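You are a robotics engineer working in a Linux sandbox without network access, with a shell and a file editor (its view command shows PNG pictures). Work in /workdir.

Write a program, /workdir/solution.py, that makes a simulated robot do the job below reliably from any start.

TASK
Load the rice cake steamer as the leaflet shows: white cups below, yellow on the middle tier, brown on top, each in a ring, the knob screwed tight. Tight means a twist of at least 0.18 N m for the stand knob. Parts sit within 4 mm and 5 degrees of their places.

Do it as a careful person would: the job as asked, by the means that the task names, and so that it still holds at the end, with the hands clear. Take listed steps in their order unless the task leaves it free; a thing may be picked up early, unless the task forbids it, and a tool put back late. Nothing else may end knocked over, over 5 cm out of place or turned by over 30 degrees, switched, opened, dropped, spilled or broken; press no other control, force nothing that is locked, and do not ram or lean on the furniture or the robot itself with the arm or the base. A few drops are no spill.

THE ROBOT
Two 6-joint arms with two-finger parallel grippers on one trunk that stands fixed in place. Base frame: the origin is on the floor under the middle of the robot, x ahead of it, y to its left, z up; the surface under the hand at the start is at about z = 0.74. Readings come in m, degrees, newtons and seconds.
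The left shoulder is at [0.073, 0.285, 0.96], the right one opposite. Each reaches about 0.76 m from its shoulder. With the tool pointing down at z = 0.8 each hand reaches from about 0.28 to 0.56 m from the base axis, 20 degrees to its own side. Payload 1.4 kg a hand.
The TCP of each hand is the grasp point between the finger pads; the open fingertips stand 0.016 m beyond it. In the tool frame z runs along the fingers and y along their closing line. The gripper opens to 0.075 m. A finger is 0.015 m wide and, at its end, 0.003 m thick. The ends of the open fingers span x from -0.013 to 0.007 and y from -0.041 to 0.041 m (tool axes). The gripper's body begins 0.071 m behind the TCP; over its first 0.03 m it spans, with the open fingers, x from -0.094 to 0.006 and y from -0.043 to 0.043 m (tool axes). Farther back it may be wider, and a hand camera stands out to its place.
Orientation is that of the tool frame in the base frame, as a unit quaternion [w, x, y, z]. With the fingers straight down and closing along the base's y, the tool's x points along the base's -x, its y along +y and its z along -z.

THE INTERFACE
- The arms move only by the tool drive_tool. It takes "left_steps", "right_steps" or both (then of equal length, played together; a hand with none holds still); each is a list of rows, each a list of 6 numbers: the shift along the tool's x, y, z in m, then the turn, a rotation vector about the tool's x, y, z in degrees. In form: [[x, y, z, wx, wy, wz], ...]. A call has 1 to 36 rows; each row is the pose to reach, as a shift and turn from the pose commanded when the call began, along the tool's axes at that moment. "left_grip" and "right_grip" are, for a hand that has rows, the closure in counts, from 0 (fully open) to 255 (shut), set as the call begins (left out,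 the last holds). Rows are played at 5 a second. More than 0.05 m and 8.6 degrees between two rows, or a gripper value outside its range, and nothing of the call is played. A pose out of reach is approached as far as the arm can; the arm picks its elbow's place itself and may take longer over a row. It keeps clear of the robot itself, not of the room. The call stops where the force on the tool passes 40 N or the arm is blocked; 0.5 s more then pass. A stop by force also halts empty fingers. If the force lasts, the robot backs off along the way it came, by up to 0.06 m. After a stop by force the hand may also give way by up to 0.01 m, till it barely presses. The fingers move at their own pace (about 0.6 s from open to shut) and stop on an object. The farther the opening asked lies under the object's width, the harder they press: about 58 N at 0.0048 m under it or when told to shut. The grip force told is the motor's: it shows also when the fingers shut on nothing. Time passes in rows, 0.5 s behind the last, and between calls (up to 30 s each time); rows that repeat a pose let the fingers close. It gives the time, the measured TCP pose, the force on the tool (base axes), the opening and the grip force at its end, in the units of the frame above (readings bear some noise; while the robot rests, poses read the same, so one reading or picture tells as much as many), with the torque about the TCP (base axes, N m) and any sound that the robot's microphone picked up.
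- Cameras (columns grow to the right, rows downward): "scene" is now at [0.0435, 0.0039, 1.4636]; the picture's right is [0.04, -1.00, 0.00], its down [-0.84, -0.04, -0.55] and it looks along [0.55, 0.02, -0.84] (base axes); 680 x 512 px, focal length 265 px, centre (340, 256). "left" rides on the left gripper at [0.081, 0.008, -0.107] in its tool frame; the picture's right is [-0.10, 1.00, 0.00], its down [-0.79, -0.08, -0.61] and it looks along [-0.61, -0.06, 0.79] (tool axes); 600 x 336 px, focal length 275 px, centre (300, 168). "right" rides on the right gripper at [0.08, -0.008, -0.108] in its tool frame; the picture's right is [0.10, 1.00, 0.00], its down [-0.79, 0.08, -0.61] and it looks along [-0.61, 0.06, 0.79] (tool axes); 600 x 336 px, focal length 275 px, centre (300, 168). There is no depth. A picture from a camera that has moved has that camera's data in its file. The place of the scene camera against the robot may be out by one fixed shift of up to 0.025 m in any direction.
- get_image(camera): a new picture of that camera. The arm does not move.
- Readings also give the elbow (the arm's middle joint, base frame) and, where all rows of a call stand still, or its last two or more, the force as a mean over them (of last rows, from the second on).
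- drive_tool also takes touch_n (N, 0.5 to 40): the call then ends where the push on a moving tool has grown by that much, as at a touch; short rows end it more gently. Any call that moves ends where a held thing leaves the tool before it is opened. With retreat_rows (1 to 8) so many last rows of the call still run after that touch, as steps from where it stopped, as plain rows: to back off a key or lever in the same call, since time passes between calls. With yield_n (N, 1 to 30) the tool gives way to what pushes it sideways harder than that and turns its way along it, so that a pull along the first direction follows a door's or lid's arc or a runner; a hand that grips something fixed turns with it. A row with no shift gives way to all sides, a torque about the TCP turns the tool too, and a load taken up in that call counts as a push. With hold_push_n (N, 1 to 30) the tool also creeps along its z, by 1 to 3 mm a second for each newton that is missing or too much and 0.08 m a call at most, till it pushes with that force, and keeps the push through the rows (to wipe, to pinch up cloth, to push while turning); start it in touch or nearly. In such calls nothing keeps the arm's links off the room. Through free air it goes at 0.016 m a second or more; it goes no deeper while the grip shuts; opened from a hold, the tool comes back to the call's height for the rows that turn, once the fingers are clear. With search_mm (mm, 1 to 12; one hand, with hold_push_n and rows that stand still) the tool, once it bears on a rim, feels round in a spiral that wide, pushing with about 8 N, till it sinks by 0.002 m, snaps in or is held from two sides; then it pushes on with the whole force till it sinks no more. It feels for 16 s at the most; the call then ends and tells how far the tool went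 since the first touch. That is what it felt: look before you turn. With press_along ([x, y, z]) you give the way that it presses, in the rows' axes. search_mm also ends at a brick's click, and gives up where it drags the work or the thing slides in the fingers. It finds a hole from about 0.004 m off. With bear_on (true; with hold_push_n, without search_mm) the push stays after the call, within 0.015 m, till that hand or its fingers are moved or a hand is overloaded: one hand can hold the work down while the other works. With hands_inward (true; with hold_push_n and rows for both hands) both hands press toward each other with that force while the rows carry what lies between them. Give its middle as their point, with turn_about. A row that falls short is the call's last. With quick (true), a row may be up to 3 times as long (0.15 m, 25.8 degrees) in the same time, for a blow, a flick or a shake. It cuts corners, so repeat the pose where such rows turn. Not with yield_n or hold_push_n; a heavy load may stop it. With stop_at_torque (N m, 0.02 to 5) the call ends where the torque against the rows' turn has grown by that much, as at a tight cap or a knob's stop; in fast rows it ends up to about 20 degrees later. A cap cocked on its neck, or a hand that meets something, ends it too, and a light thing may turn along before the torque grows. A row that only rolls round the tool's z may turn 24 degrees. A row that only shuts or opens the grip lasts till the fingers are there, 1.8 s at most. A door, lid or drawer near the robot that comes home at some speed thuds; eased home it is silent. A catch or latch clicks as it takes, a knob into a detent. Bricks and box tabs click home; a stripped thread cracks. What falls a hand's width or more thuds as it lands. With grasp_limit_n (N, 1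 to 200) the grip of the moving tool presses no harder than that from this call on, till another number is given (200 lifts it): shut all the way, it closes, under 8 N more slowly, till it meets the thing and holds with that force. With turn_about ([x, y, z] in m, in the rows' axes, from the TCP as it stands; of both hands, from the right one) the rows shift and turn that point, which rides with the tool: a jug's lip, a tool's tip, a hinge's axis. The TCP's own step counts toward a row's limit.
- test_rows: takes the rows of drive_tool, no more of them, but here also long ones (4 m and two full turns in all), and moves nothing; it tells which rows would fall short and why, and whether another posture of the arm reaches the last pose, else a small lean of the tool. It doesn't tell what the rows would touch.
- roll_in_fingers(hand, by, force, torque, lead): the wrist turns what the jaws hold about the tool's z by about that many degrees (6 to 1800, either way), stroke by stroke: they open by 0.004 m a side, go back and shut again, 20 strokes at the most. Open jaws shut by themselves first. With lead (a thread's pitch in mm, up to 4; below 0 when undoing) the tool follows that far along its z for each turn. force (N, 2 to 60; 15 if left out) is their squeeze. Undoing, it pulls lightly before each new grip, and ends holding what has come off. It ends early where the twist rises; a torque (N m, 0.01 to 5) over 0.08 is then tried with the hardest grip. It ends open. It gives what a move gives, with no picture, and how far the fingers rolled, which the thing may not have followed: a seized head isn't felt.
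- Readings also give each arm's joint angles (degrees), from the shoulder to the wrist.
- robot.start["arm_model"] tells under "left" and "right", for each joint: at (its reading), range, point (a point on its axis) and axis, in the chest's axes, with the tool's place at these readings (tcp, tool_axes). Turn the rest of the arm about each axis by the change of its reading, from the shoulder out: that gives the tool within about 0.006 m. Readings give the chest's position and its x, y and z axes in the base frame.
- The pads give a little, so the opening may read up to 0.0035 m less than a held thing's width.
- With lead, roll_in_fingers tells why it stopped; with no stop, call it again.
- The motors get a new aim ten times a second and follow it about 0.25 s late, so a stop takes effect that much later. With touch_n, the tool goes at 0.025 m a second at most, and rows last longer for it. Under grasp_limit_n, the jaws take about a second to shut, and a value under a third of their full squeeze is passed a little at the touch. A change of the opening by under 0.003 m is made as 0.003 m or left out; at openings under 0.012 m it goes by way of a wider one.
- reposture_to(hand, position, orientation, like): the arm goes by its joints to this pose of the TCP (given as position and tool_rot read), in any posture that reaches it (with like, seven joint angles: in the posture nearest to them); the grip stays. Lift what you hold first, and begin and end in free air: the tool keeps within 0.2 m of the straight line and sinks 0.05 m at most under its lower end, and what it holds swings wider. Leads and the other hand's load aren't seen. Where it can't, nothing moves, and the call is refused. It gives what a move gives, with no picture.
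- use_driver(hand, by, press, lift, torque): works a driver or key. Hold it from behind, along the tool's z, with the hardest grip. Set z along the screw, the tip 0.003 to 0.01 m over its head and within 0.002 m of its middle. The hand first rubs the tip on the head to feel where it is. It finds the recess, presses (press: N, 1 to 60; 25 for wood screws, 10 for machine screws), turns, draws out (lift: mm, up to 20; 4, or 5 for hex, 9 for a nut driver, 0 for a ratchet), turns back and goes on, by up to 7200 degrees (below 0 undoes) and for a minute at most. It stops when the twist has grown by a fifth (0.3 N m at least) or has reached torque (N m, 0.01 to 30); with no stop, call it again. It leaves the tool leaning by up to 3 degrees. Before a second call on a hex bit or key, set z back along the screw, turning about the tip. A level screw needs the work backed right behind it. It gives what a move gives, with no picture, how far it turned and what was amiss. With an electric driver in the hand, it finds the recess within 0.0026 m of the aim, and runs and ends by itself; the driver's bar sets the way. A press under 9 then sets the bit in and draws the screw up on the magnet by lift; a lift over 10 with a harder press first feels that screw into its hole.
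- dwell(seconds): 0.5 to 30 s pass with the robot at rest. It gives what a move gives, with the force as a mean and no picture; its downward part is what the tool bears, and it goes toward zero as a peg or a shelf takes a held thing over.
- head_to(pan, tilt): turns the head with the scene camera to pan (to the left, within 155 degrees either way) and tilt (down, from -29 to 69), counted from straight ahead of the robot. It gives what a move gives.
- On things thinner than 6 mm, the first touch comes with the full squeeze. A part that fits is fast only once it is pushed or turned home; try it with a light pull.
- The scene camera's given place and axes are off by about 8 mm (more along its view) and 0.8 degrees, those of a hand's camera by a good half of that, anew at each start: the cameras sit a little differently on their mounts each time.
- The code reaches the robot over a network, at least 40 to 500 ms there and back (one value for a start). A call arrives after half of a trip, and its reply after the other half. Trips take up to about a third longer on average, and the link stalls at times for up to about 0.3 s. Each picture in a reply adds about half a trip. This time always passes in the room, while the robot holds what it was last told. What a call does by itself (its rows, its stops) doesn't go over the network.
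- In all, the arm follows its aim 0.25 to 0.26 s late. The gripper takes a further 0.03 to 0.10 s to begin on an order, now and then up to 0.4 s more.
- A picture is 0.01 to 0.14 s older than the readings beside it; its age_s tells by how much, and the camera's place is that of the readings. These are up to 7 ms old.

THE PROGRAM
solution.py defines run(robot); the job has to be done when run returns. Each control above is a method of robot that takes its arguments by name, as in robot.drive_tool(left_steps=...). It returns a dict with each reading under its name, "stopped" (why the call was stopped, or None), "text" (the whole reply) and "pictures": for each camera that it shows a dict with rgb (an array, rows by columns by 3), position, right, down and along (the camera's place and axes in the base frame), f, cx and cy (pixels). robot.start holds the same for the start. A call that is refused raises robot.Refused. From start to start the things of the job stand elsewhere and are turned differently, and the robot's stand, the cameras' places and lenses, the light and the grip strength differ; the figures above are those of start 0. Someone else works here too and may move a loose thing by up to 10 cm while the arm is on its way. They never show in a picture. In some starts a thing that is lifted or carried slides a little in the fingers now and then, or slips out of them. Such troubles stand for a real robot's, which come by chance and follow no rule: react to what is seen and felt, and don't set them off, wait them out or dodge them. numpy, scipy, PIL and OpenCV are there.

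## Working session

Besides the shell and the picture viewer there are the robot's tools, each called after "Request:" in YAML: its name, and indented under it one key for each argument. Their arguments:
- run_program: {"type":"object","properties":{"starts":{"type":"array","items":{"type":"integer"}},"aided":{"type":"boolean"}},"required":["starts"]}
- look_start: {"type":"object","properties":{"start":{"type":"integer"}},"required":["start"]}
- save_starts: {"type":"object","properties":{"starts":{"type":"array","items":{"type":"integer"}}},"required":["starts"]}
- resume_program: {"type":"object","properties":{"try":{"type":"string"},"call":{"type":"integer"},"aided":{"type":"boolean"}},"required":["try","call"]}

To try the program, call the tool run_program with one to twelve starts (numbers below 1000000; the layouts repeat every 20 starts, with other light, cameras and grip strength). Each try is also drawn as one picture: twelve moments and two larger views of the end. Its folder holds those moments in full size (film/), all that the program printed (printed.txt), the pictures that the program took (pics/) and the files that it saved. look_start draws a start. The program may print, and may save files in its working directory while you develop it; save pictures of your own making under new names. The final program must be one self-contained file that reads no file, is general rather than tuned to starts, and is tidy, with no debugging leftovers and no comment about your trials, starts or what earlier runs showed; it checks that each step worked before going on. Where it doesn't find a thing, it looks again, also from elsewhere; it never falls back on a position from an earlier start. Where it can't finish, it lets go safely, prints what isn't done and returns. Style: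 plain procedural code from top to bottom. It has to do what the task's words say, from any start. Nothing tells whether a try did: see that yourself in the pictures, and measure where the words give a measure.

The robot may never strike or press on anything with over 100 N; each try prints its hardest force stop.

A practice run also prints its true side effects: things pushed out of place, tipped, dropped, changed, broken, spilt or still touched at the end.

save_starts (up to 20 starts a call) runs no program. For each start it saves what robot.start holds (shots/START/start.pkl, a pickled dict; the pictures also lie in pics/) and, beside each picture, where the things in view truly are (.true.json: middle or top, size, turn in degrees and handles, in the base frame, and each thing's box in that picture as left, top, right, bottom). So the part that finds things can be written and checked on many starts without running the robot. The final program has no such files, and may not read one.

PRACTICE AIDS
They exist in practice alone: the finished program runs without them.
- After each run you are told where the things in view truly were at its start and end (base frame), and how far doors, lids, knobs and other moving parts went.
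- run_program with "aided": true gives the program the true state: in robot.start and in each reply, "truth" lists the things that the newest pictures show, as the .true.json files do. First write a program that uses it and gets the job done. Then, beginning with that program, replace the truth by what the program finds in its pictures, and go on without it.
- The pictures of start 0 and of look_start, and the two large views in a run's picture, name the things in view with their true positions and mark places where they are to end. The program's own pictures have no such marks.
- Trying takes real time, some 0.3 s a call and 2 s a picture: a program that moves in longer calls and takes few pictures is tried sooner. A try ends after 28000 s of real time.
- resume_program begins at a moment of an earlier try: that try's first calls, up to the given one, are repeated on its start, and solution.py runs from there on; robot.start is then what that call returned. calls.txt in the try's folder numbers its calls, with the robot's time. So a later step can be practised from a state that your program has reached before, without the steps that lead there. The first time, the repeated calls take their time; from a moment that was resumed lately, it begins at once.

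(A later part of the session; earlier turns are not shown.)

```bash
cd /workdir; cat parts/55_find.py parts/60_plan.py
```

```text
# ---------------------------------------------------------------- finding the loose things

def ground_at(job, p):
    return MAT_Z if on_map(job["mat"], p) > 0 else TABLE_Z


def batter_colour(view, cup):
    """The colour inside a cup, or None where it is no batter's."""
    inside = cup["p"] + np.vstack([circle(r, 0, 12) for r in (0.004, 0.009, 0.014)]) @ cup["R"].T
    rgb = np.log(sample(view["rgb"], project(view, inside)[None])[0] + 6)
    tints = (rgb[:, :2] - rgb[:, 1:]) * [2, 1]
    gaps = np.linalg.norm(TINTS * [2, 1] - np.median(tints, 0), axis=1)
    uneven = np.percentile(np.linalg.norm(tints - np.median(tints, 0), axis=1), 70)
    return COLOURS[gaps.argmin()] if gaps.min() + 2 * uneven < 0.8 else None


def darkness(view, knobs):
    """How much darker the picture is at each of these places than all round it."""
    def brightness(radius):
        return sample(view["rgb"].max(2) + 5, project(view, knobs[:, None] + circle(radius, -0.012, 10)))

    return 1 - np.percentile(brightness(0.006), 40, axis=1) / np.maximum(np.percentile(brightness(0.034), 35, axis=1), 1)


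def resting_poses(job, height):
    """Every pose in which a thing can stand: on the mat, on the table, or leaning over the mat's edge."""
    X, Y = np.meshgrid(GRID_X, GRID_Y, indexing="ij")
    mat, outward = job["mat"], -np.dstack(np.gradient(job["mat"], GRID))
    centres, axes = [], []
    for where, z, slope in ((mat > -0.01, MAT_Z, 0), (mat < -0.01, TABLE_Z, 0), (abs(mat + 0.02) < 0.025, 0.745, 0.38)):
        where &= (mat > -0.2) & (X < job["back"] - 0.02) & (X > 0.16)
        centres.append(np.c_[X[where], Y[where], np.full(where.sum(), z + height)])
        axes.append(np.c_[slope * outward[where], np.ones(where.sum())])
    axes = np.vstack(axes)
    return np.vstack(centres), axes / np.linalg.norm(axes, axis=1)[:, None]


def in_sight(job, view, points):
    """Which of the points lie in the picture, and neither on a plate nor behind the loaded stand."""
    pixels = project(view, points)
    seen = ((pixels > 8) & (pixels < np.array(view["rgb"].shape[1::-1]) - 8)).all(1)
    for tier in job["things"]:
        if tier["kind"] == "tier":
            seen &= np.hypot(*(points - tier["p"]).T[:2]) > PLATE_R + 0.005
    for z in np.linspace(MAT_Z + 0.025, job["top"]["p"][2] + (CUP_H if job["filled"] else 0.008), 4):
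        seen &= np.hypot(*(onto_plane(view, pixels, UP * z) - job["top"]["p"]).T[:2]) > PLATE_R
    return seen


def find_loose(job, view, kind):
    """The cups or knobs that a picture seems to show on the table, the likeliest first."""
    centres, axes = resting_poses(job, CUP_H if kind == "cup" else KNOB_H)
    sight = view["p"] - centres
    seen = in_sight(job, view, centres) & ((sight * axes).sum(1) > 0.3 * np.linalg.norm(sight, axis=1))
    seen &= np.linalg.norm(sight, axis=1) < (0.45 if "q" in view else 1.5)
    centres, axes, found = centres[seen], axes[seen], []
    marks = np.full(len(centres) + 1, -1.0)
    for i in range(0, len(centres), 8000):
        part = slice(i, min(i + 8000, len(centres)))
        marks[part] = outline_marks(view, kind, centres[part], axes[part], "q" in view, 24)
        if kind == "knob":
            marks[part] *= np.clip(darkness(view, centres[part]) / 0.4, 0, 1)
    for _ in range(22 if kind == "cup" else 4):
        best = marks.argmax()
        if marks[best] < 0.15:
            break
        marks[:-1][np.hypot(*(centres - centres[best]).T[:2]) < 0.04] = -1
        thing = fit_outline(view, kind, centres[best], axes_along(axes[best]), 0.003, 3 if axes[best, 2] > 0.99 else 8)
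        thing["colour"] = batter_colour(view, thing) if kind == "cup" else None
        if thing["colour"] or kind == "knob":
            found.append(thing)
    return sorted(found, key=lambda thing: -thing["mark"])


def loose(job, kind, colour=None):
    return [thing for thing in job["things"] if thing["kind"] == kind and colour in (None, thing.get("colour"))]


def forget(job, thing):
    job["things"] = [other for other in job["things"] if other is not thing]


def cups_left(job, colour):
    """How many cups of a colour have yet to go on the stand."""
    level = COLOURS.index(colour)
    return 0 if level < job["level"] else 4 - len(job["filled"]) * (level == job["level"])


def missing(job):
    """What has yet to go on the stand and is not listed on the table."""
    cups = [colour for colour in COLOURS if len(loose(job, "cup", colour)) < cups_left(job, colour)]
    return cups + ["knob"] * (not loose(job, "knob")) + ["tier"] * (len(loose(job, "tier")) < 2 - job["level"])


def notice(job, view, kinds=("cup",)):
    """Bring the list of loose things up to date with a picture. True if it shows one that was not listed there."""
    fresh = False
    for kind in kinds:
        for seen in find_loose(job, view, kind):
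            near = [thing for thing in job["things"] if thing["kind"] != "tier" and flat_distance(thing["p"], seen["p"]) < 0.03]
            if seen["mark"] < SURE or (kind == "knob" and (near or loose(job, "knob"))):
                continue
            fresh |= not near or flat_distance(near[0]["p"], seen["p"]) > 0.015
            if near and near[0]["kind"] == kind:
                near[0].update(p=seen["p"], R=seen["R"])
            else:
                job["things"].append(seen)
    return fresh


def notice_tier(job, view, place):
    """List a tier that a close picture shows near a place, unless it is listed already."""
    for reach in (0.04, 0.11):
        seen = find_plate(view, np.r_[place[:2], MAT_Z], reach=reach, spread=[0.05, 0.05, 0.01], least=9)
        if seen and seen["p"][2] < MAT_Z + 0.015 and all(flat_distance(seen["p"], plate["p"]) > 0.1 for plate in [job["top"]] + loose(job, "tier")):
            job["things"].append({"kind": "tier", "p": seen["p"], "R": seen["R"]})


def look_at(job, target, distance=0.22, heading=None, tilt=None):
    """A close picture of a place from the nearer hand that can see it, or None."""
    for hand in sorted(HANDS, key=lambda hand: flat_distance(SHOULDER[hand], target)):
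        pose = viewpoint(job, job["arms"][hand], target, distance, heading, tilt)
        if pose is not None and travel(job, job["arms"][hand], pose):
            return look(job, job["arms"][hand])
    return None


def search_places(job):
    """Places all over the mat and along its edges, those beyond the other cups first."""
    X, Y = np.meshgrid(GRID_X[30::65], GRID_Y[30::80], indexing="ij")
    near = (job["mat"][30::65, 30::80] > -0.09) & (X < job["back"][30::80])
    middle = np.mean([thing["p"] for thing in job["things"] if thing["kind"] != "tier"] or [job["top"]["p"]], 0) + [0.2, 0, 0]
    return sorted(np.c_[X[near], Y[near], np.full(near.sum(), MAT_Z + 0.02)], key=lambda p: flat_distance(p, middle))


def see_top(job, view):
    """Correct the top plate's pose by a picture. False if the picture does not show enough of it."""
    top = job["top"]
    for reach, spread, holes in ((0.012, 0.003, 5), (0.11, 0.03, 9)):
        seen = find_plate(view, top["p"], top["R"], reach, [spread, spread, 0.0015], 0.7, holes)
        if seen and abs(seen["p"][2] - top["p"][2]) < 0.006 and (seen["holes"] >= 9 or abs(bearing((top["R"].T @ seen["R"])[:, 0])) < 3):
            top.update(p=seen["p"], R=turn(2, bearing(seen["R"][:, 0])))
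            return True
    return False


def find_stand(job, arm):
    """Look for the stand from high up all round its last place, without tilting what the hand holds."""
    heading, tilt, side = to_polar(arm["hand"], true_pose(arm))[3:] if arm["held"] else np.zeros(3)
    places = np.r_[job["top"]["p"][:2], 0.975] + np.vstack([circle(0.09, 0, 5), circle(0.19, 0, 7)])
    poses = [np.r_[p, bearing(p - SHOULDER[arm["hand"]]) + heading, tilt, side] for p in places]
    poses.sort(key=lambda pose: flat_distance(pose[:3] + axes_of(pose) @ [-0.08, 0, 0.16], job["top"]["p"]))
    found, clutter = False, job["clutter"]
    job["clutter"] = clutter + [(*job["top"]["p"][:2], 0.11, POST_TOP)]
    for pose in poses:
        if not found and joint_room(joints_for(arm, pose)) > 2 and travel(job, arm, pose):
            found = see_top(job, look(job, arm))
    job["clutter"] = clutter
    return found


def survey(job):
    """List the loose things anew: from the head, and from the hands for whatever the head does not show."""
    for arm in job["arms"].values():
        park(job, arm)
    head = look_from_head(job)
    if job["surveys"] and not see_top(job, head):
        find_stand(job, job["arms"][min(HANDS, key=lambda hand: flat_distance(SHOULDER[hand], job["top"]["p"]))])
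    discs = [p for p in steel_discs(job, head, 3) if flat_distance(p, job["top"]["p"]) > 0.13]
    former = [thing["p"] for thing in job["things"]]
    job.update(things=[tier for tier in loose(job, "tier") if any(flat_distance(p, tier["p"]) < 0.02 for p in discs)],
               stale=False, surveys=job["surveys"] + 1, clutter=[(0.4, 0.0, 1.0, MAT_Z + 0.05)])
    notice(job, head, ("cup", "knob"))
    likely = [p for p in discs * ("tier" in missing(job)) + former if all(flat_distance(p, thing["p"]) > 0.025 for thing in job["things"])]
    for count, place in enumerate(likely + 2 * search_places(job), job["surveys"]):
        view = look_at(job, place, heading=(-60, 0, 60)[count % 3], tilt=-10) if missing(job) else None
        if view is not None:
            if "tier" in missing(job):
                notice_tier(job, view, place)
            notice(job, view, ("cup", "knob"))
    job["clutter"] = []
    return not missing(job)


# ---------------------------------------------------------------- choosing a grip

def pose_at(point, angles, tool_point=GRIP_POINT):
    """The poses with these angles that put a point of the tool at a point of the room."""
    angles = np.asarray(angles, float)
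    R = axes_of(np.concatenate([np.zeros(angles.shape), angles], -1))
    return np.concatenate([point - R @ tool_point, angles], -1)


def rate_poses(job, arm, poses, opening, skip=None, lift=HOVER):
    """A mark for each working pose, from its room to move and its gap to other things; under 0 is unfit."""
    marks, points, cylinders = np.full(len(poses), -9.0), hand_points(arm["hand"], opening), obstacles(job, skip)
    room = np.minimum(joint_room(joints_for(arm, poses)), joint_room(joints_for(arm, raised(poses, lift))) + 1)
    fit, tips = room > 0, points[:, 2] > -0.005
    if fit.any():
        gap = np.minimum(clearance(job, arm, poses[fit], points[~tips], cylinders),
                         clearance(job, arm, raised(poses[fit], 0.008), points[tips], cylinders))
        marks[fit] = np.minimum(np.minimum(room[fit] / 10, 1), np.minimum((gap - 0.002) / 0.01, 1))
    return marks


def grip_table(job, arm, point, opening, skip=None, lift=HOVER):
    """Poses that grip at a point, and their marks, in rows of one tilt and columns of one heading."""
    tilt, heading = np.meshgrid(TILTS, HEADINGS, indexing="ij")
    poses = pose_at(point, np.dstack([bearing(point - SHOULDER[arm["hand"]]) + heading, tilt, 0 * tilt]))
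    marks = rate_poses(job, arm, poses.reshape(-1, 6), opening, skip, lift).reshape(tilt.shape)
    return poses, marks * np.where(marks > 0, 1 - abs(heading) / 900 - abs(tilt - 5) / 150, 1)


def best_grips(job, arm, point, kind, thing=None, lift=HOVER):
    """For each tilt, the best pose for taking or leaving a thing that is gripped at this point, and its mark."""
    poses, marks = grip_table(job, arm, point, OPENINGS[kind], thing, lift)
    if thing is not None:
        marks = np.minimum(marks, 2.2 - 10 * abs(axes_of(poses)[..., 1] @ thing["R"][:, 2]))
    return poses[np.arange(len(TILTS)), marks.argmax(1)], marks.max(1)


def grip_place(thing):
    return thing["p"] + GRIP_HEIGHTS[thing["kind"]] * thing["R"][:, 2]


def standing_grip(kind, spot):
    """Where a thing is gripped that stands upright on a spot."""
    return spot + UP * (HEIGHTS[kind] + GRIP_HEIGHTS[kind])


def best_pair(takes, leaves):
    """The mark of the best tilt for taking a thing and leaving it, and the angles for both."""
    marks = np.minimum(takes[1], leaves[1])
    return marks.max(), takes[0][marks.argmax(), 3:], leaves[0][marks.argmax(), 3:]


def free_spots(job, near, radius, count):
    """Clear places of some radius on the mat, the nearest to a given place first."""
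    X, Y = np.meshgrid(GRID_X[::12], GRID_Y[::12], indexing="ij")
    room = job["mat"][::12, ::12] - 0.012
    for x, y, size, _ in obstacles(job):
        room = np.minimum(room, np.hypot(X - x, Y - y) - size - 0.02)
    spots = np.c_[X[room > radius], Y[room > radius], np.full((room > radius).sum(), MAT_Z)]
    return sorted(spots, key=lambda spot: flat_distance(spot, near))[:count]


def plan_move(job, things, seats):
    """The best move of one of these things to one of the seats {name: place}, or to a stop on the mat, or None.

    It is (arm, thing, angles to take it, angles to leave it, the seat's name or None, the place).
    """
    if not things:
        return None
    kind, arms = things[0]["kind"], job["arms"]
    takes = {(hand, i): best_grips(job, arms[hand], grip_place(thing), kind, thing) for hand in HANDS for i, thing in enumerate(things)}
    leaves = {(hand, name): best_grips(job, arms[hand], standing_grip(kind, seat), kind, lift=0.035) for hand in HANDS for name, seat in seats.items()}
    ease = {name: max(leaves[hand, name][1].max() for hand in HANDS) for name in seats}
    options = []
    for (hand, i), take in takes.items():
        for name, seat in seats.items():
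            mark, first, last = best_pair(take, leaves[hand, name])
            if mark > max(0.1, min(0.45, 0.8 * ease[name], 0.8 * max(takes[h, i][1].max() for h in HANDS))) and lean(things[i]["R"]) < 14:
                options.append((mark - 1.5 * ease[name] - 0.5 * things[i].get("misses", 0), (arms[hand], things[i], first, last, name, seat)))
    for spot in [] if options else free_spots(job, np.array([0.42, 0.02]), CUP_R, 40):
        there = {hand: best_grips(job, arms[hand], standing_grip(kind, spot), kind) for hand in HANDS}
        onward = max(best_pair(there[hand], leave)[0] for (hand, _), leave in leaves.items())
        for (hand, i), take in takes.items():
            mark, first, last = best_pair(take, there[hand])
            if min(mark, onward) > 0:
                options.append((min(mark, onward) + 0.2 * (mark + onward) - 0.3 * things[i].get("misses", 0), (arms[hand], things[i], first, last, None, spot)))
        if options and max(option[0] for option in options) > 0.95:
            break
    return max(options, key=lambda option: option[0])[1] if options else None
```

```bash
cd /workdir; cat parts/70_cups.py
```

```text
# ---------------------------------------------------------------- taking and leaving

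def grip_on(arm, z):
    """The point on the pads' middle line that is at the height z."""
    p, R = true_place(arm)
    return GRIP_POINT + UP * (z - (p + R @ GRIP_POINT)[2]) / R[2, 2]


def held_place(arm):
    p, R = true_place(arm)
    return p + R @ arm["held"]["p"], R @ arm["held"]["R"]


def hold(arm, thing):
    """Note how a thing lies in the hand."""
    p, R = true_place(arm)
    arm["held"] = dict(thing, p=R.T @ (thing["p"] - p), R=R.T @ thing["R"])


def holding(job, arm):
    """Whether the fingers still hold their thing; if it is gone, the table has to be surveyed again."""
    if arm["held"] is not None and abs(arm["opening"] - WIDTHS[arm["held"]["kind"]]) > 0.005:
        job["things"].append(dict(arm["held"], p=np.r_[held_place(arm)[0][:2], MAT_Z + HEIGHTS[arm["held"]["kind"]]], R=np.eye(3)))
        arm["held"], job["stale"] = None, True
    return arm["held"] is not None


def rise(job, arm, height=HOVER):
    """Go straight up, as far as the arm reaches."""
    poses = [raised(true_pose(arm), height * share) for share in (1, 0.8, 0.6, 0.4)]
    return straight(job, arm, next((pose for pose in poses if joint_room(joints_for(arm, pose)) > 0), poses[-1]))


def let_go(job, arm, opening):
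    arm["held"] = None
    drive(job, arm, [slack(arm)] * 4, opening=opening)


def grip(job, arm, force):
    """Shut the fingers till they press on something."""
    for _ in range(3):
        drive(job, arm, [arm["aim"]] * 2, opening=0, grasp_limit_n=force)
        if arm["reply"][arm["hand"] + "_finger_force"] > 0.5 * min(force, 30):
            break


def shut_on(job, arm, thing):
    """Shut the fingers on a thing and lift it; where they miss, open them and draw back."""
    before = arm["opening"]
    drive(job, arm, [slack(arm)])
    grip(job, arm, GRIP_FORCES[thing["kind"]])
    hold(arm, thing)
    forget(job, thing)
    if holding(job, arm):
        arm["held"]["p"][1] -= grip_place(arm["held"])[1]
    else:
        let_go(job, arm, before)
    rise(job, arm)
    return holding(job, arm)


def see_again(view, thing, spread, tilt=4):
    """Correct a thing's pose by a close picture. False if it is not there."""
    if thing["kind"] == "tier":
        seen = find_plate(view, thing["p"], thing["R"], 3 * spread, spread, tilt)
    else:
        seen = fit_outline(view, thing["kind"], thing["p"], thing["R"], [spread, spread, min(spread, 0.003 + tilt / 4000)], tilt)
    if seen is None or seen.get("mark", 1) < FAIR:
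        return False
    thing.update(p=seen["p"], R=seen["R"])
    return True


def take(job, arm, thing, angles):
    """Pick a thing up, looking at it from above and once more between the open fingers."""
    opening = OPENINGS[thing["kind"]]
    thing["misses"] = thing.get("misses", 0) + 1
    if not travel(job, arm, raised(pose_at(grip_place(thing), angles), HOVER), opening=opening):
        return False
    view = look(job, arm)
    job["stale"] |= notice(job, view)
    if not see_again(view, thing, 0.007):
        job["stale"] = True
        return False
    for _ in range(3):
        pose = pose_at(grip_place(thing), angles)
        if rate_poses(job, arm, pose[None], opening, thing)[0] < 0 or not straight(job, arm, pose):
            break
        if not see_again(look(job, arm), thing, 0.004):
            job["stale"] = True
            break
        place = grip_place(thing)
        if abs(grip_on(arm, place[2])[2]) < 0.006 and trim(job, arm, grip_on(arm, place[2]), place, 0.002):
            return shut_on(job, arm, thing)
        rise(job, arm, 0.025)
    rise(job, arm)
    return False


def see_held(arm, view):
    """Correct how a thing lies in the hand, in which it may have slid."""
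    p, R = held_place(arm)
    thing = dict(arm["held"], p=p, R=R)
    seen = see_again(view, thing, 0.003, 6) or see_again(view, thing, 0.007, 15)
    hold(arm, thing)
    return seen


def upright_pose(job, arm, point, target, angles, opening):
    """The pose that puts a point of the held thing at a target, with that thing as upright as the arm can hold it."""
    R = axes_of(np.r_[0, 0, 0, angles])
    correction = -to_rotvec(axes_along(R @ arm["held"]["R"][:, 2]))
    poses = np.array([pose_at(target, pose_of(target, from_rotvec(share * correction) @ R)[3:], point) for share in (1, 0.75, 0.5, 0.25, 0)])
    marks = rate_poses(job, arm, poses, opening, lift=0.02)
    return poses[np.argmax(marks >= min(0.25, marks.max()))]


def foot_of(arm):
    """The middle of the held thing's underside, in tool axes."""
    return arm["held"]["p"] - HEIGHTS[arm["held"]["kind"]] * arm["held"]["R"][:, 2]


def set_down(job, arm, spot, angles):
    """Stand the held thing on the mat."""
    held, foot = arm["held"], foot_of(arm)
    pose = upright_pose(job, arm, foot, spot, angles, OPENINGS[held["kind"]])
    R = axes_of(pose) @ held["R"]
    edge = (PLATE_R if held["kind"] == "tier" else FOOT_R) * np.sin(np.radians(lean(R)))
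    if not travel(job, arm, raised(pose, HOVER)) or not straight(job, arm, raised(pose, edge + 0.006)) or not holding(job, arm):
        return False
    x, y, _ = sink(job, arm, foot, spot[2] + edge)
    let_go(job, arm, OPENINGS[held["kind"]])
    job["things"].append(dict(held, p=np.array([x, y, spot[2] + HEIGHTS[held["kind"]]]), R=turn(2, bearing(R[:, 0])), misses=0))
    rise(job, arm)
    return True


def put_aside(job, arm):
    """Stand whatever the hand holds on the nearest clear place."""
    if not holding(job, arm):
        return
    kind, tilt = arm["held"]["kind"], abs(TILTS - true_pose(arm)[4]).argmin()
    for least in (0.4, 0):
        for spot in free_spots(job, true_pose(arm), PLATE_R if kind == "tier" else CUP_R, 80):
            if holding(job, arm):
                poses, marks = best_grips(job, arm, standing_grip(kind, spot), kind)
                if marks[tilt] > least:
                    set_down(job, arm, spot, poses[tilt, 3:])


def fetch(job, kind, colour, seats):
    """Take a cup or the knob for one of the seats, by way of a stop on the mat where need be.

    Gives the arm that holds it, the seat's name and the angles to leave it, or None.
    """
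    idle = 0
    for _ in range(10):
        if job["stale"]:
            survey(job)
        plan = plan_move(job, loose(job, kind, colour), seats(job))
        if plan is None:
            job["stale"], idle = True, idle + 1
            if idle == 2:
                return None
            continue
        arm, thing, first, last, name, place = plan
        if take(job, arm, thing, first):
            if name is not None:
                return arm, name, last
            set_down(job, arm, place, last)
            put_aside(job, arm)
    return None


# ---------------------------------------------------------------- the cups

def free_rings(job):
    return {ring: ring_place(job, ring) for ring in range(4) if ring not in job["filled"]}


def put_in_ring(job, arm, ring, angles):
    """Lower the held cup into a ring and let it go."""
    if not travel(job, arm, raised(pose_at(ring_place(job, ring), angles, foot_of(arm)), 0.038)):
        return False
    for _ in range(3):
        view, expected = look(job, arm), ring_place(job, ring)
        if not holding(job, arm) or not see_held(arm, view):
            return False
        if not see_top(job, view):
            find_stand(job, arm)
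            return False
        foot, seat = foot_of(arm), ring_place(job, ring)
        pose = upright_pose(job, arm, foot, seat, angles, 0.06)
        if flat_distance(seat, expected) > 0.01 or lean(axes_of(pose) @ arm["held"]["R"]) > 11:
            return False
        straight(job, arm, swung_up(arm, pose, 0.014), stride=0.007)
        if point_slopes(arm, foot, arm["q"])[0][2] > seat[2] + 0.007 and trim(job, arm, foot, seat + UP * 0.0035, 0.001, True):
            end = sink(job, arm, foot, seat[2])
            if holding(job, arm) and flat_distance(end, seat) < 0.0035 and end[2] < seat[2] + 0.008:
                let_go(job, arm, 0.062)
                job["filled"].append(ring)
                rise(job, arm)
                return True
        rise(job, arm, 0.025)
    return False


def other_ring(job, arm):
    """The best free ring for the held cup at the hand's tilt, with the angles to leave it there, or None."""
    tilt = abs(TILTS - true_pose(arm)[4]).argmin()
    grips = {ring: best_grips(job, arm, seat + UP * CUP_H, "cup", lift=0.035) for ring, seat in free_rings(job).items()}
    ring = max(grips, key=lambda ring: grips[ring][1][tilt])
    return (ring, grips[ring][0][tilt, 3:]) if grips[ring][1][tilt] > 0.3 else None


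def check_ring(job, view, ring):
    """Whether a picture shows a cup flat in this ring; None where it cannot tell. A perched cup counts as loose again."""
    rim = ring_place(job, ring) + UP * CUP_H
    sight = view["p"] - rim
    cup = fit_outline(view, "cup", rim + UP * 0.001, np.eye(3), 0.003, 8)
    if cup["mark"] < FAIR or sight[2] > 0.87 * np.linalg.norm(sight):
        return None
    if lean(cup["R"]) < 4.5 and flat_distance(cup["p"], rim) < 0.005:
        return True
    job["filled"].remove(ring)
    job["things"].append(dict(cup, colour=COLOURS[job["level"]]))
    return False


def confirm_rings(job, rings, view=None):
    """Look at these rings, from one side after the other, till it is clear for each whether its cup sits in it."""
    for heading in (0, 50, -50, 90, -90):
        if rings and view is None:
            view = look_at(job, np.mean([ring_place(job, ring) for ring in rings], 0) + UP * CUP_H, 0.2, heading, 15)
        if view is not None:
            see_top(job, view)
            rings, view = [ring for ring in rings if check_ring(job, view, ring) is None], None
    if rings:
        job.update(filled=[ring for ring in job["filled"] if ring not in rings], stale=True)


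def fill_rings(job):
    """Put the four cups of this level's colour into its rings, and look over them all at the end."""
    for _ in range(14):
        fetched = fetch(job, "cup", COLOURS[job["level"]], free_rings)
        if fetched is None:
            return False
        arm, ring, angles = fetched
        if not put_in_ring(job, arm, ring, angles) and holding(job, arm):
            ring, angles = other_ring(job, arm) or (None, None)
            if ring is not None:
                put_in_ring(job, arm, ring, angles)
        if ring in job["filled"]:
            confirm_rings(job, [ring], look(job, arm))
        put_aside(job, arm)
        if len(job["filled"]) == 4:
            confirm_rings(job, list(job["filled"]))
        if len(job["filled"]) == 4:
            return True
    return False
```

```bash
cd /workdir; cat parts/75_tiers.py parts/80_knob.py parts/90_run.py; cat dev/wrap.py dev/spy1.py dev/spy2.py dev/truthlib.py dev/e13.py
```

```text
# ---------------------------------------------------------------- the tiers

def post_tip(job):
    return np.r_[job["top"]["p"][:2], POST_TOP]


def askew(job, R):
    """By how much a tier's rings are turned against those of the top plate."""
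    return wrap(bearing((job["top"]["R"].T @ R)[:, 0]), 90)


def plan_tier(job):
    """(arm, tier, angles to take it, angles to leave it), with its rings over those below where that can be done."""
    seat, options = job["top"]["p"] + UP * (TIER_PITCH + GRIP_HEIGHTS["tier"]), []
    for arm in job["arms"].values():
        leaves, leave_marks = grip_table(job, arm, seat, 0.04, lift=POST_TOP + 0.058 - seat[2])
        for tier in loose(job, "tier"):
            takes, take_marks = grip_table(job, arm, grip_place(tier), OPENINGS["tier"], tier)
            turned = wrap(askew(job, tier["R"]) + leaves[0, None, :, 3] - takes[0, :, None, 3], 90)
            marks = np.minimum(take_marks[:, :, None], leave_marks[:, None, :]) * np.where(abs(turned) <= 3.75, 1, 0.2)
            tilt, first, last = np.unravel_index(marks.argmax(), marks.shape)
            options.append((marks.max() / (1 + tier.get("misses", 0)), (arm, tier, takes[tilt, first, 3:], leaves[tilt, last, 3:])))
    mark, plan = max(options, key=lambda option: option[0], default=(0, None))
    return plan if mark > 0 else None


def feel_for_post(job, arm, angles, depth):
    """Lower the held tier or knob onto the post's tip, place after place, till the tip is in its bore."""
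    kind, tip = arm["held"]["kind"], post_tip(job)
    if not travel(job, arm, raised(pose_at(tip, angles, foot_of(arm)), 0.022)):
        return False
    for offset in np.vstack([np.zeros((2, 3)), circle(0.0027, 0, 6)]):
        view = look(job, arm)
        if not holding(job, arm) or not see_held(arm, view):
            return False
        if kind == "tier":
            angles = angles - [np.clip(askew(job, axes_of(np.r_[tip, angles]) @ arm["held"]["R"]), -6, 6), 0, 0]
        elif not see_top(job, view) or flat_distance(post_tip(job), tip) > 0.01:
            return False
        foot, tip = foot_of(arm), post_tip(job)
        pose = upright_pose(job, arm, foot, tip + offset, angles, 0.04)
        if lean(axes_of(pose) @ arm["held"]["R"]) > 5:
            return False
        straight(job, arm, swung_up(arm, pose, 0.009), stride=0.006)
        if trim(job, arm, foot, tip + offset, 0.0008, True):
            sink(job, arm, foot, tip[2] - depth)
            if holding(job, arm) and see_held(arm, look(job, arm)):
                p, R = held_place(arm)
                if p[2] - HEIGHTS[kind] < tip[2] - 0.6 * depth and lean(R) < 6:
                    return True
        straight(job, arm, raised(pose, 0.018))
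    return False


def put_on_post(job, arm, angles, depth):
    """Bring the held tier or knob onto the post, looking for the stand again where that fails."""
    relative = angles[0] - bearing(job["top"]["p"] - SHOULDER[arm["hand"]])
    for _ in range(3):
        if feel_for_post(job, arm, angles, depth):
            return True
        if not holding(job, arm) or not find_stand(job, arm) or not holding(job, arm):
            break
        angles = np.r_[bearing(job["top"]["p"] - SHOULDER[arm["hand"]]) + relative, angles[1:]]
    put_aside(job, arm)
    return False


def slide_down(job, arm):
    """Lower the held tier along the post till it rests on the sleeve below, let it go and look at it."""
    seat, foot = job["top"]["p"] + UP * SLEEVE_H, foot_of(arm)
    angles = upright_pose(job, arm, foot, seat, true_pose(arm)[3:], 0.04)[3:]
    for z in np.linspace(POST_TOP - 0.01, seat[2], 4)[1:]:
        straight(job, arm, pose_at(np.r_[seat[:2], z], angles, foot), stride=0.006)
    sink(job, arm, foot, seat[2] - 0.002)
    yaw = bearing(held_place(arm)[1][:, 0])
    let_go(job, arm, OPENINGS["tier"])
    job.update(top={"p": job["top"]["p"] + UP * TIER_PITCH, "R": turn(2, yaw)}, level=job["level"] + 1, filled=[])
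    rise(job, arm)
    return see_top(job, look(job, arm)) or find_stand(job, arm)


def add_tier(job):
    """Put a tier on the post, over the cups that are there."""
    for _ in range(8):
        if job["stale"]:
            survey(job)
        plan = plan_tier(job)
        if plan is None:
            job["stale"] = True
            continue
        arm, tier, first, last = plan
        if take(job, arm, tier, first) and put_on_post(job, arm, last, 0.009):
            return slide_down(job, arm)
    return False


# ---------------------------------------------------------------- the knob

def knob_grip(job, turned):
    """Where the knob is gripped on the post after it has been turned by some angle."""
    foot = max(POST_TOP - KNOB_LEAD_IN - THREAD_PITCH * turned / 360, job["top"]["p"][2] + SLEEVE_H)
    return standing_grip("knob", np.r_[job["top"]["p"][:2], foot])


def plan_stroke(job, arm):
    """The hand's angles at the start and at the end of the best clockwise stroke, or None."""
    poses, marks = grip_table(job, arm, knob_grip(job, 0), OPENINGS["knob"], lift=0.008)
    strokes = []
    for row, fit in zip(poses, (marks > 0.4) & (abs(HEADINGS) <= 70)):
        labels, count = ndimage.label(fit)
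        strokes += [row[labels == label][[-1, 0], 3:] for label in range(1, count + 1)]
    strokes = [(first, last) for first, last in strokes if first[0] - last[0] > 40]
    return max(strokes, key=lambda stroke: stroke[0][0] - stroke[1][0] - abs(stroke[0][1] - 12), default=None)


def swing(job, arm, point, angles, step=7.0, **options):
    """Turn the hand about its grip point, which is to stay at a given point, to these angles."""
    start = true_pose(arm)[3:]
    end = np.r_[start[0] + wrap(angles[0] - start[0]), angles[1:]]
    path = pose_at(point, eased(start, end, int(np.linalg.norm(end - start) / step + 2.5)))
    return follow(job, arm, joints_for(arm, path), **options)


def press(job, arm, force):
    """Change smoothly to pressing the held knob down with this force."""
    before, arm["held"]["press"] = arm["aim"], force
    drive(job, arm, list(np.linspace(before, slack(arm), 5)) + [slack(arm)])


def tighten(job, arm, first, last):
    """Bear down on the knob so that the stand cannot spin, and turn it in small steps. Gives the twist reached."""
    press(job, arm, TWIST_PRESS)
    p, R = true_place(arm)
    point, twists = np.r_[job["top"]["p"][:2], (p + R @ GRIP_POINT)[2]], [0, 0]
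    for heading in np.arange(first[0] - 4, max(last[0], first[0] - 42), -3.0):
        swing(job, arm, point, np.r_[heading, first[1:]])
        twists.append(arm["reply"][arm["hand"] + "_torque"][2])
        if min(twists[-2:]) > TWIST_AIM:
            break
    press(job, arm, 0)
    return np.median(twists[-3:])


def screw_down(job, arm):
    """Turn the knob on the post, stroke by stroke, till it is tight. Gives the twist reached."""
    stroke, turned, twist, snug = plan_stroke(job, arm), 0.0, 0.0, False
    for _ in range(0 if stroke is None else 70):
        let_go(job, arm, OPENINGS["knob"])
        if not arm["aim_known"]:
            reset_aim(job, arm)
        point = knob_grip(job, turned)
        swing(job, arm, point, stroke[0])
        drive(job, arm, [slack(arm)])
        grip(job, arm, 200)
        if abs(arm["opening"] - WIDTHS["knob"]) > 0.004:
            break
        hold(arm, {"kind": "knob", "p": point - UP * GRIP_HEIGHTS["knob"], "R": np.eye(3), "press": 4})
        if snug:
            twist = tighten(job, arm, *stroke)
            snug = twist > TWIST_ENOUGH / 2
        else:
            snug = not swing(job, arm, point, stroke[1], 6.0, stop_at_torque=0.15)
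        turned += wrap(stroke[0][0] - true_pose(arm)[3])
        if twist > TWIST_ENOUGH or turned > 3600:
            break
    let_go(job, arm, OPENINGS["knob"])
    if stroke is not None:
        swing(job, arm, knob_grip(job, turned), (stroke[0] + stroke[1]) / 2)
    job["clutter"] = [(*job["top"]["p"][:2], KNOB_R, knob_grip(job, turned)[2] - GRIP_HEIGHTS["knob"])]
    rise(job, arm)
    return twist


def knob_is_home(job):
    """Whether a close picture shows the knob upright and down on the top sleeve."""
    for heading in (0, 50, -50):
        view = look_at(job, post_tip(job), 0.17, heading, 20)
        if view is not None and see_top(job, view):
            top = job["top"]["p"] + UP * (SLEEVE_H + KNOB_H)
            knob = fit_outline(view, "knob", top + UP * 0.002, np.eye(3), [0.001, 0.001, 0.004], 3)
            if knob["mark"] > FAIR and np.linalg.norm(knob["p"] - top) < 0.004:
                return True
    return False


def fit_knob(job):
    """Put the knob on the post and screw it tight."""
    for _ in range(5):
        fetched = fetch(job, "knob", None, lambda job: {"post": post_tip(job)})
        if fetched is None:
            return False
        arm, _, angles = fetched
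        if put_on_post(job, arm, angles, 0.007):
            return screw_down(job, arm) > TWIST_ENOUGH and knob_is_home(job)
    return False


# ---------------------------------------------------------------- the job

def new_job(robot):
    return {"robot": robot, "arms": {hand: new_arm(robot.start, hand) for hand in HANDS}, "head_error": np.zeros(6),
            "top": {"p": np.array([2.0, 0.0, MAT_Z]), "R": np.eye(3)}, "level": 0, "filled": [], "things": [],
            "stale": True, "surveys": 0, "clutter": [(0.4, 0.0, 1.0, 0.93)], "back": np.full(len(GRID_Y), 0.6),
            "wall": -0.62, "doubt": 0.035}


def find_steamer(job):
    """Find the stand and the tiers, with the head turned another way at each attempt."""
    for pan, tilt in ((15, 58), (8, 55), (22, 60), (15, 52)):
        take_readings(job, job["robot"].head_to(pan=pan, tilt=tilt))
        if calibrate(job):
            return True
    return False


def run(robot):
    job = new_job(robot)
    steps = [("finding the stand and the tiers", find_steamer), ("the white cups", fill_rings),
             ("the middle tier", add_tier), ("the yellow cups", fill_rings),
             ("the top tier", add_tier), ("the brown cups", fill_rings), ("the knob", fit_knob)]
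    try:
        while steps and steps[0][1](job):
            steps.pop(0)
    except robot.Refused as refusal:
        print("The robot refused a move:", refusal)
    for arm in job["arms"].values():
        put_aside(job, arm)
        park(job, arm)
    print("Not done: " + ", ".join(name for name, _ in steps) if steps else "The steamer is loaded and its knob is tight.")

# ======================= development wrapper =======================
import pickle as _pk, time as _tm, types as _ty, traceback as _tb
_LOG=[]
_print=print
_DBG=open('debug.txt','w')
def print(*a):
    _print(*a,file=_DBG,flush=True)
    if not str(a[0]).startswith(' '): _print(*a)
_main=run
def _spy(name,show):
    f=globals()[name]
    def g(*a,**k):
        t=_tm.process_time();r=f(*a,**k);s=show(a,k,r)
        if s is not None: print('  [%d] %s %s (%.1fs)'%(len(_LOG),name,s,_tm.process_time()-t))
        return r
    globals()[name]=g
def _state(job):
    d={k:v for k,v in job.items() if k not in('robot','mat')}
    d['arms']={h:{k:v for k,v in a.items() if k!='reply'} for h,a in job['arms'].items()}
    return _pk.dumps(d)
_JOB=[]
_nj=new_job
def new_job(robot):
    _JOB.append(_nj(robot));return _JOB[-1]
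def _proxy(robot):
    P=_ty.SimpleNamespace(start=robot.start,Refused=robot.Refused)
    def mk(n):
        def f(**k):
            r=getattr(robot,n)(**k)
            _LOG.append((n,k,r,_state(_JOB[-1]) if _JOB and n=='get_image' else None))
            if n!='get_image':
                x=[l for l in r['text'].split('\n') if not l.startswith(('left_','right_','time_s','chest','head pan')) and 'joints allow' not in l]
                if x or r['stopped']: print('  [%d] %s'%(len(_LOG),n),r['stopped'],x)
            return r
        return f
    for n in ('drive_tool','get_image','reposture_to','head_to','dwell','test_rows','roll_in_fingers'): setattr(P,n,mk(n))
    return P
np.set_printoptions(precision=4,suppress=True,linewidth=170)
def run(robot):
    try: (globals().get('dev_main') or _main)(_proxy(robot))
    except Exception: print(_tb.format_exc()[-900:])
    finally: _pk.dump(dict(start=robot.start,log=_LOG,end=_state(_JOB[-1]) if _JOB else None,mat=_JOB[-1].get('mat') if _JOB else None),open('log.pkl','wb'))
def _save(job,name='state.pkl'):
    d={k:v for k,v in job.items() if k!='robot'}
    d['arms']={h:dict(a,reply={k:v for k,v in a['reply'].items() if k!='pictures'}) for h,a in job['arms'].items()}
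    _pk.dump(d,open('state_%d.pkl'%len(_LOG),'wb'));print('saved at call',len(_LOG))
def _restore(robot,path):
    job=_pk.load(open(path,'rb'));job['robot']=robot;_JOB.append(job);return job
_spy('adjust',lambda a,k,r:'n=%d max=%.1f med=%.1f'%(len(r),r.max(),np.median(r)))
_spy('travel',lambda a,k,r:None if r else 'FAILED %s'%a[2])
def _mm(x): return (np.asarray(x)*1000).round(1)
_spy('survey',lambda a,k,r:'%s n=%d missing %s'%(r,len(a[0]['things']),missing(a[0])))
_spy('plan_move',lambda a,k,r:'%s'%(r and '%s %s %s take %s leave %s ring %s'%(r[0]['hand'],r[1].get('colour') or 'knob',r[1]['p'].round(3),r[2][:2].round(),r[3][:2].round(),r[4])))
_spy('plan_tier',lambda a,k,r:'%s'%(r and '%s %s take %s leave %s'%(r[0]['hand'],r[1]['p'].round(3),r[2][:2].round(),r[3][:2].round())))
for _n in ('plan_stroke','tighten','screw_down','knob_is_home','find_stand','feel_for_post','slide_down','fill_rings','calibrate'): _spy(_n,lambda a,k,r:'%s'%(r,))
def _wrapn(name,before,show):
    f=globals()[name]
    def g(*a,**k):
        b=before(*a,**k);r=f(*a,**k);s=show(b,a,r)
        if s is not None: print('  [%d] %s %s'%(len(_LOG),name,s))
        return r
    globals()[name]=g
_wrapn('trim',lambda job,arm,p,t,tol,s=False:(len(_LOG),landing(arm,p,arm['q'],t[2] if s else None)-t,point_slopes(arm,p,arm['q'])[0][2]-t[2]),
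       lambda b,a,r:'%s n=%d from %s z %.1f to %s'%(r,len(_LOG)-b[0],_mm(b[1][:2]),1000*b[2],_mm(landing(a[1],a[2],a[1]['q'],a[3][2] if len(a)>5 else None)-a[3])[:2]))
_wrapn('sink',lambda job,arm,p,z,*a:(len(_LOG),landing(arm,p,arm['q'],z)),lambda b,a,r:'n=%d off %s'%(len(_LOG)-b[0],_mm(r-b[1])))
_wrapn('see_top',lambda job,*a:dict(job['top']),lambda b,a,r:'%s %s %.1f'%(r,_mm(a[0]['top']['p']-b['p']),bearing((b['R'].T@a[0]['top']['R'])[:,0])))
_FIT=[]
_spy('fit_outline',lambda a,k,r:_FIT.append(r))
_spy('find_plate',lambda a,k,r:_FIT.append(dict(r,mark=r['holes']) if r else dict(p=a[1],R=np.eye(3),mark=0)))
_wrapn('see_again',lambda v,t,*s:t['p'].copy(),lambda b,a,r:'%s %s %.2f %s lean %.1f'%('held' if len(a)>3 else '',r,_FIT[-1]['mark'],_mm(_FIT[-1]['p']-b),lean(_FIT[-1]['R'])))
_spy('straight',lambda a,k,r:None if r and np.linalg.norm(true_pose(a[1])[:3]-a[2][:3])<0.006 else '%s off %s room %.1f'%(r,_mm(true_pose(a[1])[:3]-a[2][:3]),joint_room(a[1]['q'])))
_spy('check_ring',lambda a,k,r:'%s %.2f %s lean %.1f'%(r,_FIT[-1]['mark'],_mm(_FIT[-1]['p']-ring_place(a[0],a[2])-UP*CUP_H),lean(_FIT[-1]['R'])))
for _n in ('take','put_in_ring','set_down'): _spy(_n,lambda a,k,r:None if r else 'FAILED')
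_spy('notice',lambda a,k,r:'fresh' if r else None)

def _truth(robot):
    T={}
    for e in [robot.start]+[e[2] for e in _LOG]:
        for t in e.get('truth',[]): T[(t['name'],round(t['centre'][0],2),round(t['centre'][1],2))]=t
    return list(T.values())
def _things_from_truth(job,T):
    A=[];B=[]
    for t in T:
        if 'steamer' in t['name']:
            c=np.array(t['centre']);pl=min([job['top']]+job['things'][:2],key=lambda p:flat_distance(p['p'],c))
            A.append(c[0]+1j*c[1]);B.append(pl['p'][0]+1j*pl['p'][1])
    A,B=np.array(A),np.array(B);r=((A-A.mean()).conj()*(B-B.mean())).sum();r/=abs(r)
    print('gauge rot %.2f shift %s resid %s'%(np.angle(r,deg=True),np.round(1000*(B-A).mean(),1),(abs(B.mean()+r*(A-A.mean())-B)*1000).round(1)))
    job['gauge']=(A.mean(),B.mean(),r)
    for t in T:
        c=np.array(t['centre']);w=B.mean()+r*(c[0]+1j*c[1]-A.mean());n=t['name']
        if 'cup' in n: job['things'].append(dict(kind='cup',colour=n.split()[0],p=np.array([w.real,w.imag,c[2]+0.014]),R=np.eye(3),tilt=t.get('tilt',0)))
        if 'knob' in n: job['things'].append(dict(kind='knob',p=np.array([w.real,w.imag,c[2]+0.0125]),R=np.eye(3)))
def _setup(robot):
    job=new_job(robot)
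    for arm in job["arms"].values(): park(job,arm)
    take_readings(job,robot.head_to(pan=15,tilt=58))
    print('calibrated',calibrate(job))
    _things_from_truth(job,_truth(robot))
    return job
def _g(job,c):
    a,b,r=job['gauge'];w=b+r*(c[0]+1j*c[1]-a);return np.array([w.real,w.imag,c[2]])
def _now(job,name,near):
    T=[e[2]['truth'] for e in _LOG if 'truth' in e[2]][-1]
    T=[t for t in T if name in t['name']]
    if not T: return np.full(3,np.nan),-1
    t=min(T,key=lambda t:np.linalg.norm(_g(job,t['centre'])-near))
    return _g(job,t['centre']),t.get('tilt',0)
def _all(): return [e[2]['truth'] for e in _LOG if 'truth' in e[2]][-1]
def dev_main(robot):
    job=_setup(robot);rng=np.random.default_rng(int(abs(job['top']['p'][0])*1e6));job['stale']=False;out=[]
    for k in range(13):
        kind='knob' if k==6 else 'tier' if k in (4,9) else 'cup'
        force=200 if kind!='cup' else (20,200)[rng.integers(2)];GRIP_FORCES[kind]=force
        opts=[]
        for t in loose(job,kind):
            if t.get('tilt',0)>5: continue
            for arm in job['arms'].values():
                P,M=best_grips(job,arm,grip_place(t),kind,t);M=M*(TILTS>=0)*(TILTS<=25)
                if M.max()>0.6: opts.append((t.get('n',0)+rng.random(),arm,t,P[M.argmax(),3:]))
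        if not opts: continue
        _,arm,t,ang=min(opts,key=lambda o:o[0]);t['n']=t.get('n',0)+1
        if not travel(job,arm,raised(pose_at(grip_place(t),ang),HOVER),opening=OPENINGS[kind]): continue
        look(job,arm);c,tl=_now(job,kind,t['p']);t['p'][:2]=c[:2]
        if tl>5 or rate_poses(job,arm,pose_at(grip_place(t),ang)[None],OPENINGS[kind],t)[0]<0: continue
        pose=pose_at(grip_place(t),ang);straight(job,arm,pose);trim(job,arm,grip_on(arm,grip_place(t)[2]),grip_place(t),0.003)
        spot=t['p']-UP*HEIGHTS[kind];n0=len(_LOG);t0=arm['reply']['time_s'];c0=c
        ok=shut_on(job,arm,t)
        if ok:
            mid=np.array([0.36,0.3 if kind=='tier' else 0.05]) if arm['hand']=='left' else np.array([0.36,-0.1])
            z=0.95 if kind!='cup' else rng.choice([0.84,0.88,0.92])
            pol=to_polar(arm['hand'],pose);g=np.r_[job['top']['p'][:2]+0.6*(mid-job['top']['p'][:2]),z,0,0,0]
            if flat_distance(g,job['top']['p'])<0.17: g[2]=max(z,0.96)
            g[3:]=[bearing(g[:3]-SHOULDER[arm['hand']])+np.clip(pol[3],-40,40),ang[1],0]
            travel(job,arm,g)
            for _ in range(3):
                if holding(job,arm): drive(job,arm,[arm['aim']]*10)
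            if holding(job,arm):
                own=held_place(arm)[0]-UP*{'cup':0.014,'knob':0.0125,'tier':-0.018}[kind];c,tl=_now(job,kind,own)
                slid='%s/%d'%((1000*(c-own)).round().astype(int),tl) if np.linalg.norm(c-own)>0.004 or tl>4 else ''
                ok=set_down(job,arm,spot,ang)
            else: ok=False
        if ok: out.append('%s%d%s'%(kind[0],force//20,slid));continue
        for e in _LOG[n0:]:
            if 'left the tool' in e[2]['text']: break
        take_readings(job,robot.dwell(seconds=2));here=true_pose(arm)
        arm['held']=None;job['things']=job['things'][:-1] if job['stale'] else job['things'];job['stale']=False
        drive(job,arm,[arm['aim']],opening=0.075);job['clutter']=[(0.4,0,1,0.82)];park(job,arm);job['clutter']=[];look_from_head(job)
        T=[u for u in _all() if kind in u['name'] and all(flat_distance(_g(job,u['centre']),o['p'])>0.01 or abs(u['tilt']-o.get('tilt',0))>5 for o in loose(job,kind))]
        out.append('SLIP %s%d t=%.1f from %s hand %s -> %s'%(kind[0],force//20,e[2]['time_s']-t0,c0.round(2)[:2],here[:3].round(2),[(u['centre'],u['tilt']) for u in T]))
        job['clutter']=[(*u['centre'][:2],0.035 if kind!='tier' else 0.085,u['centre'][2]+0.03) for u in T]
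    print(' '+' | '.join(out))
```

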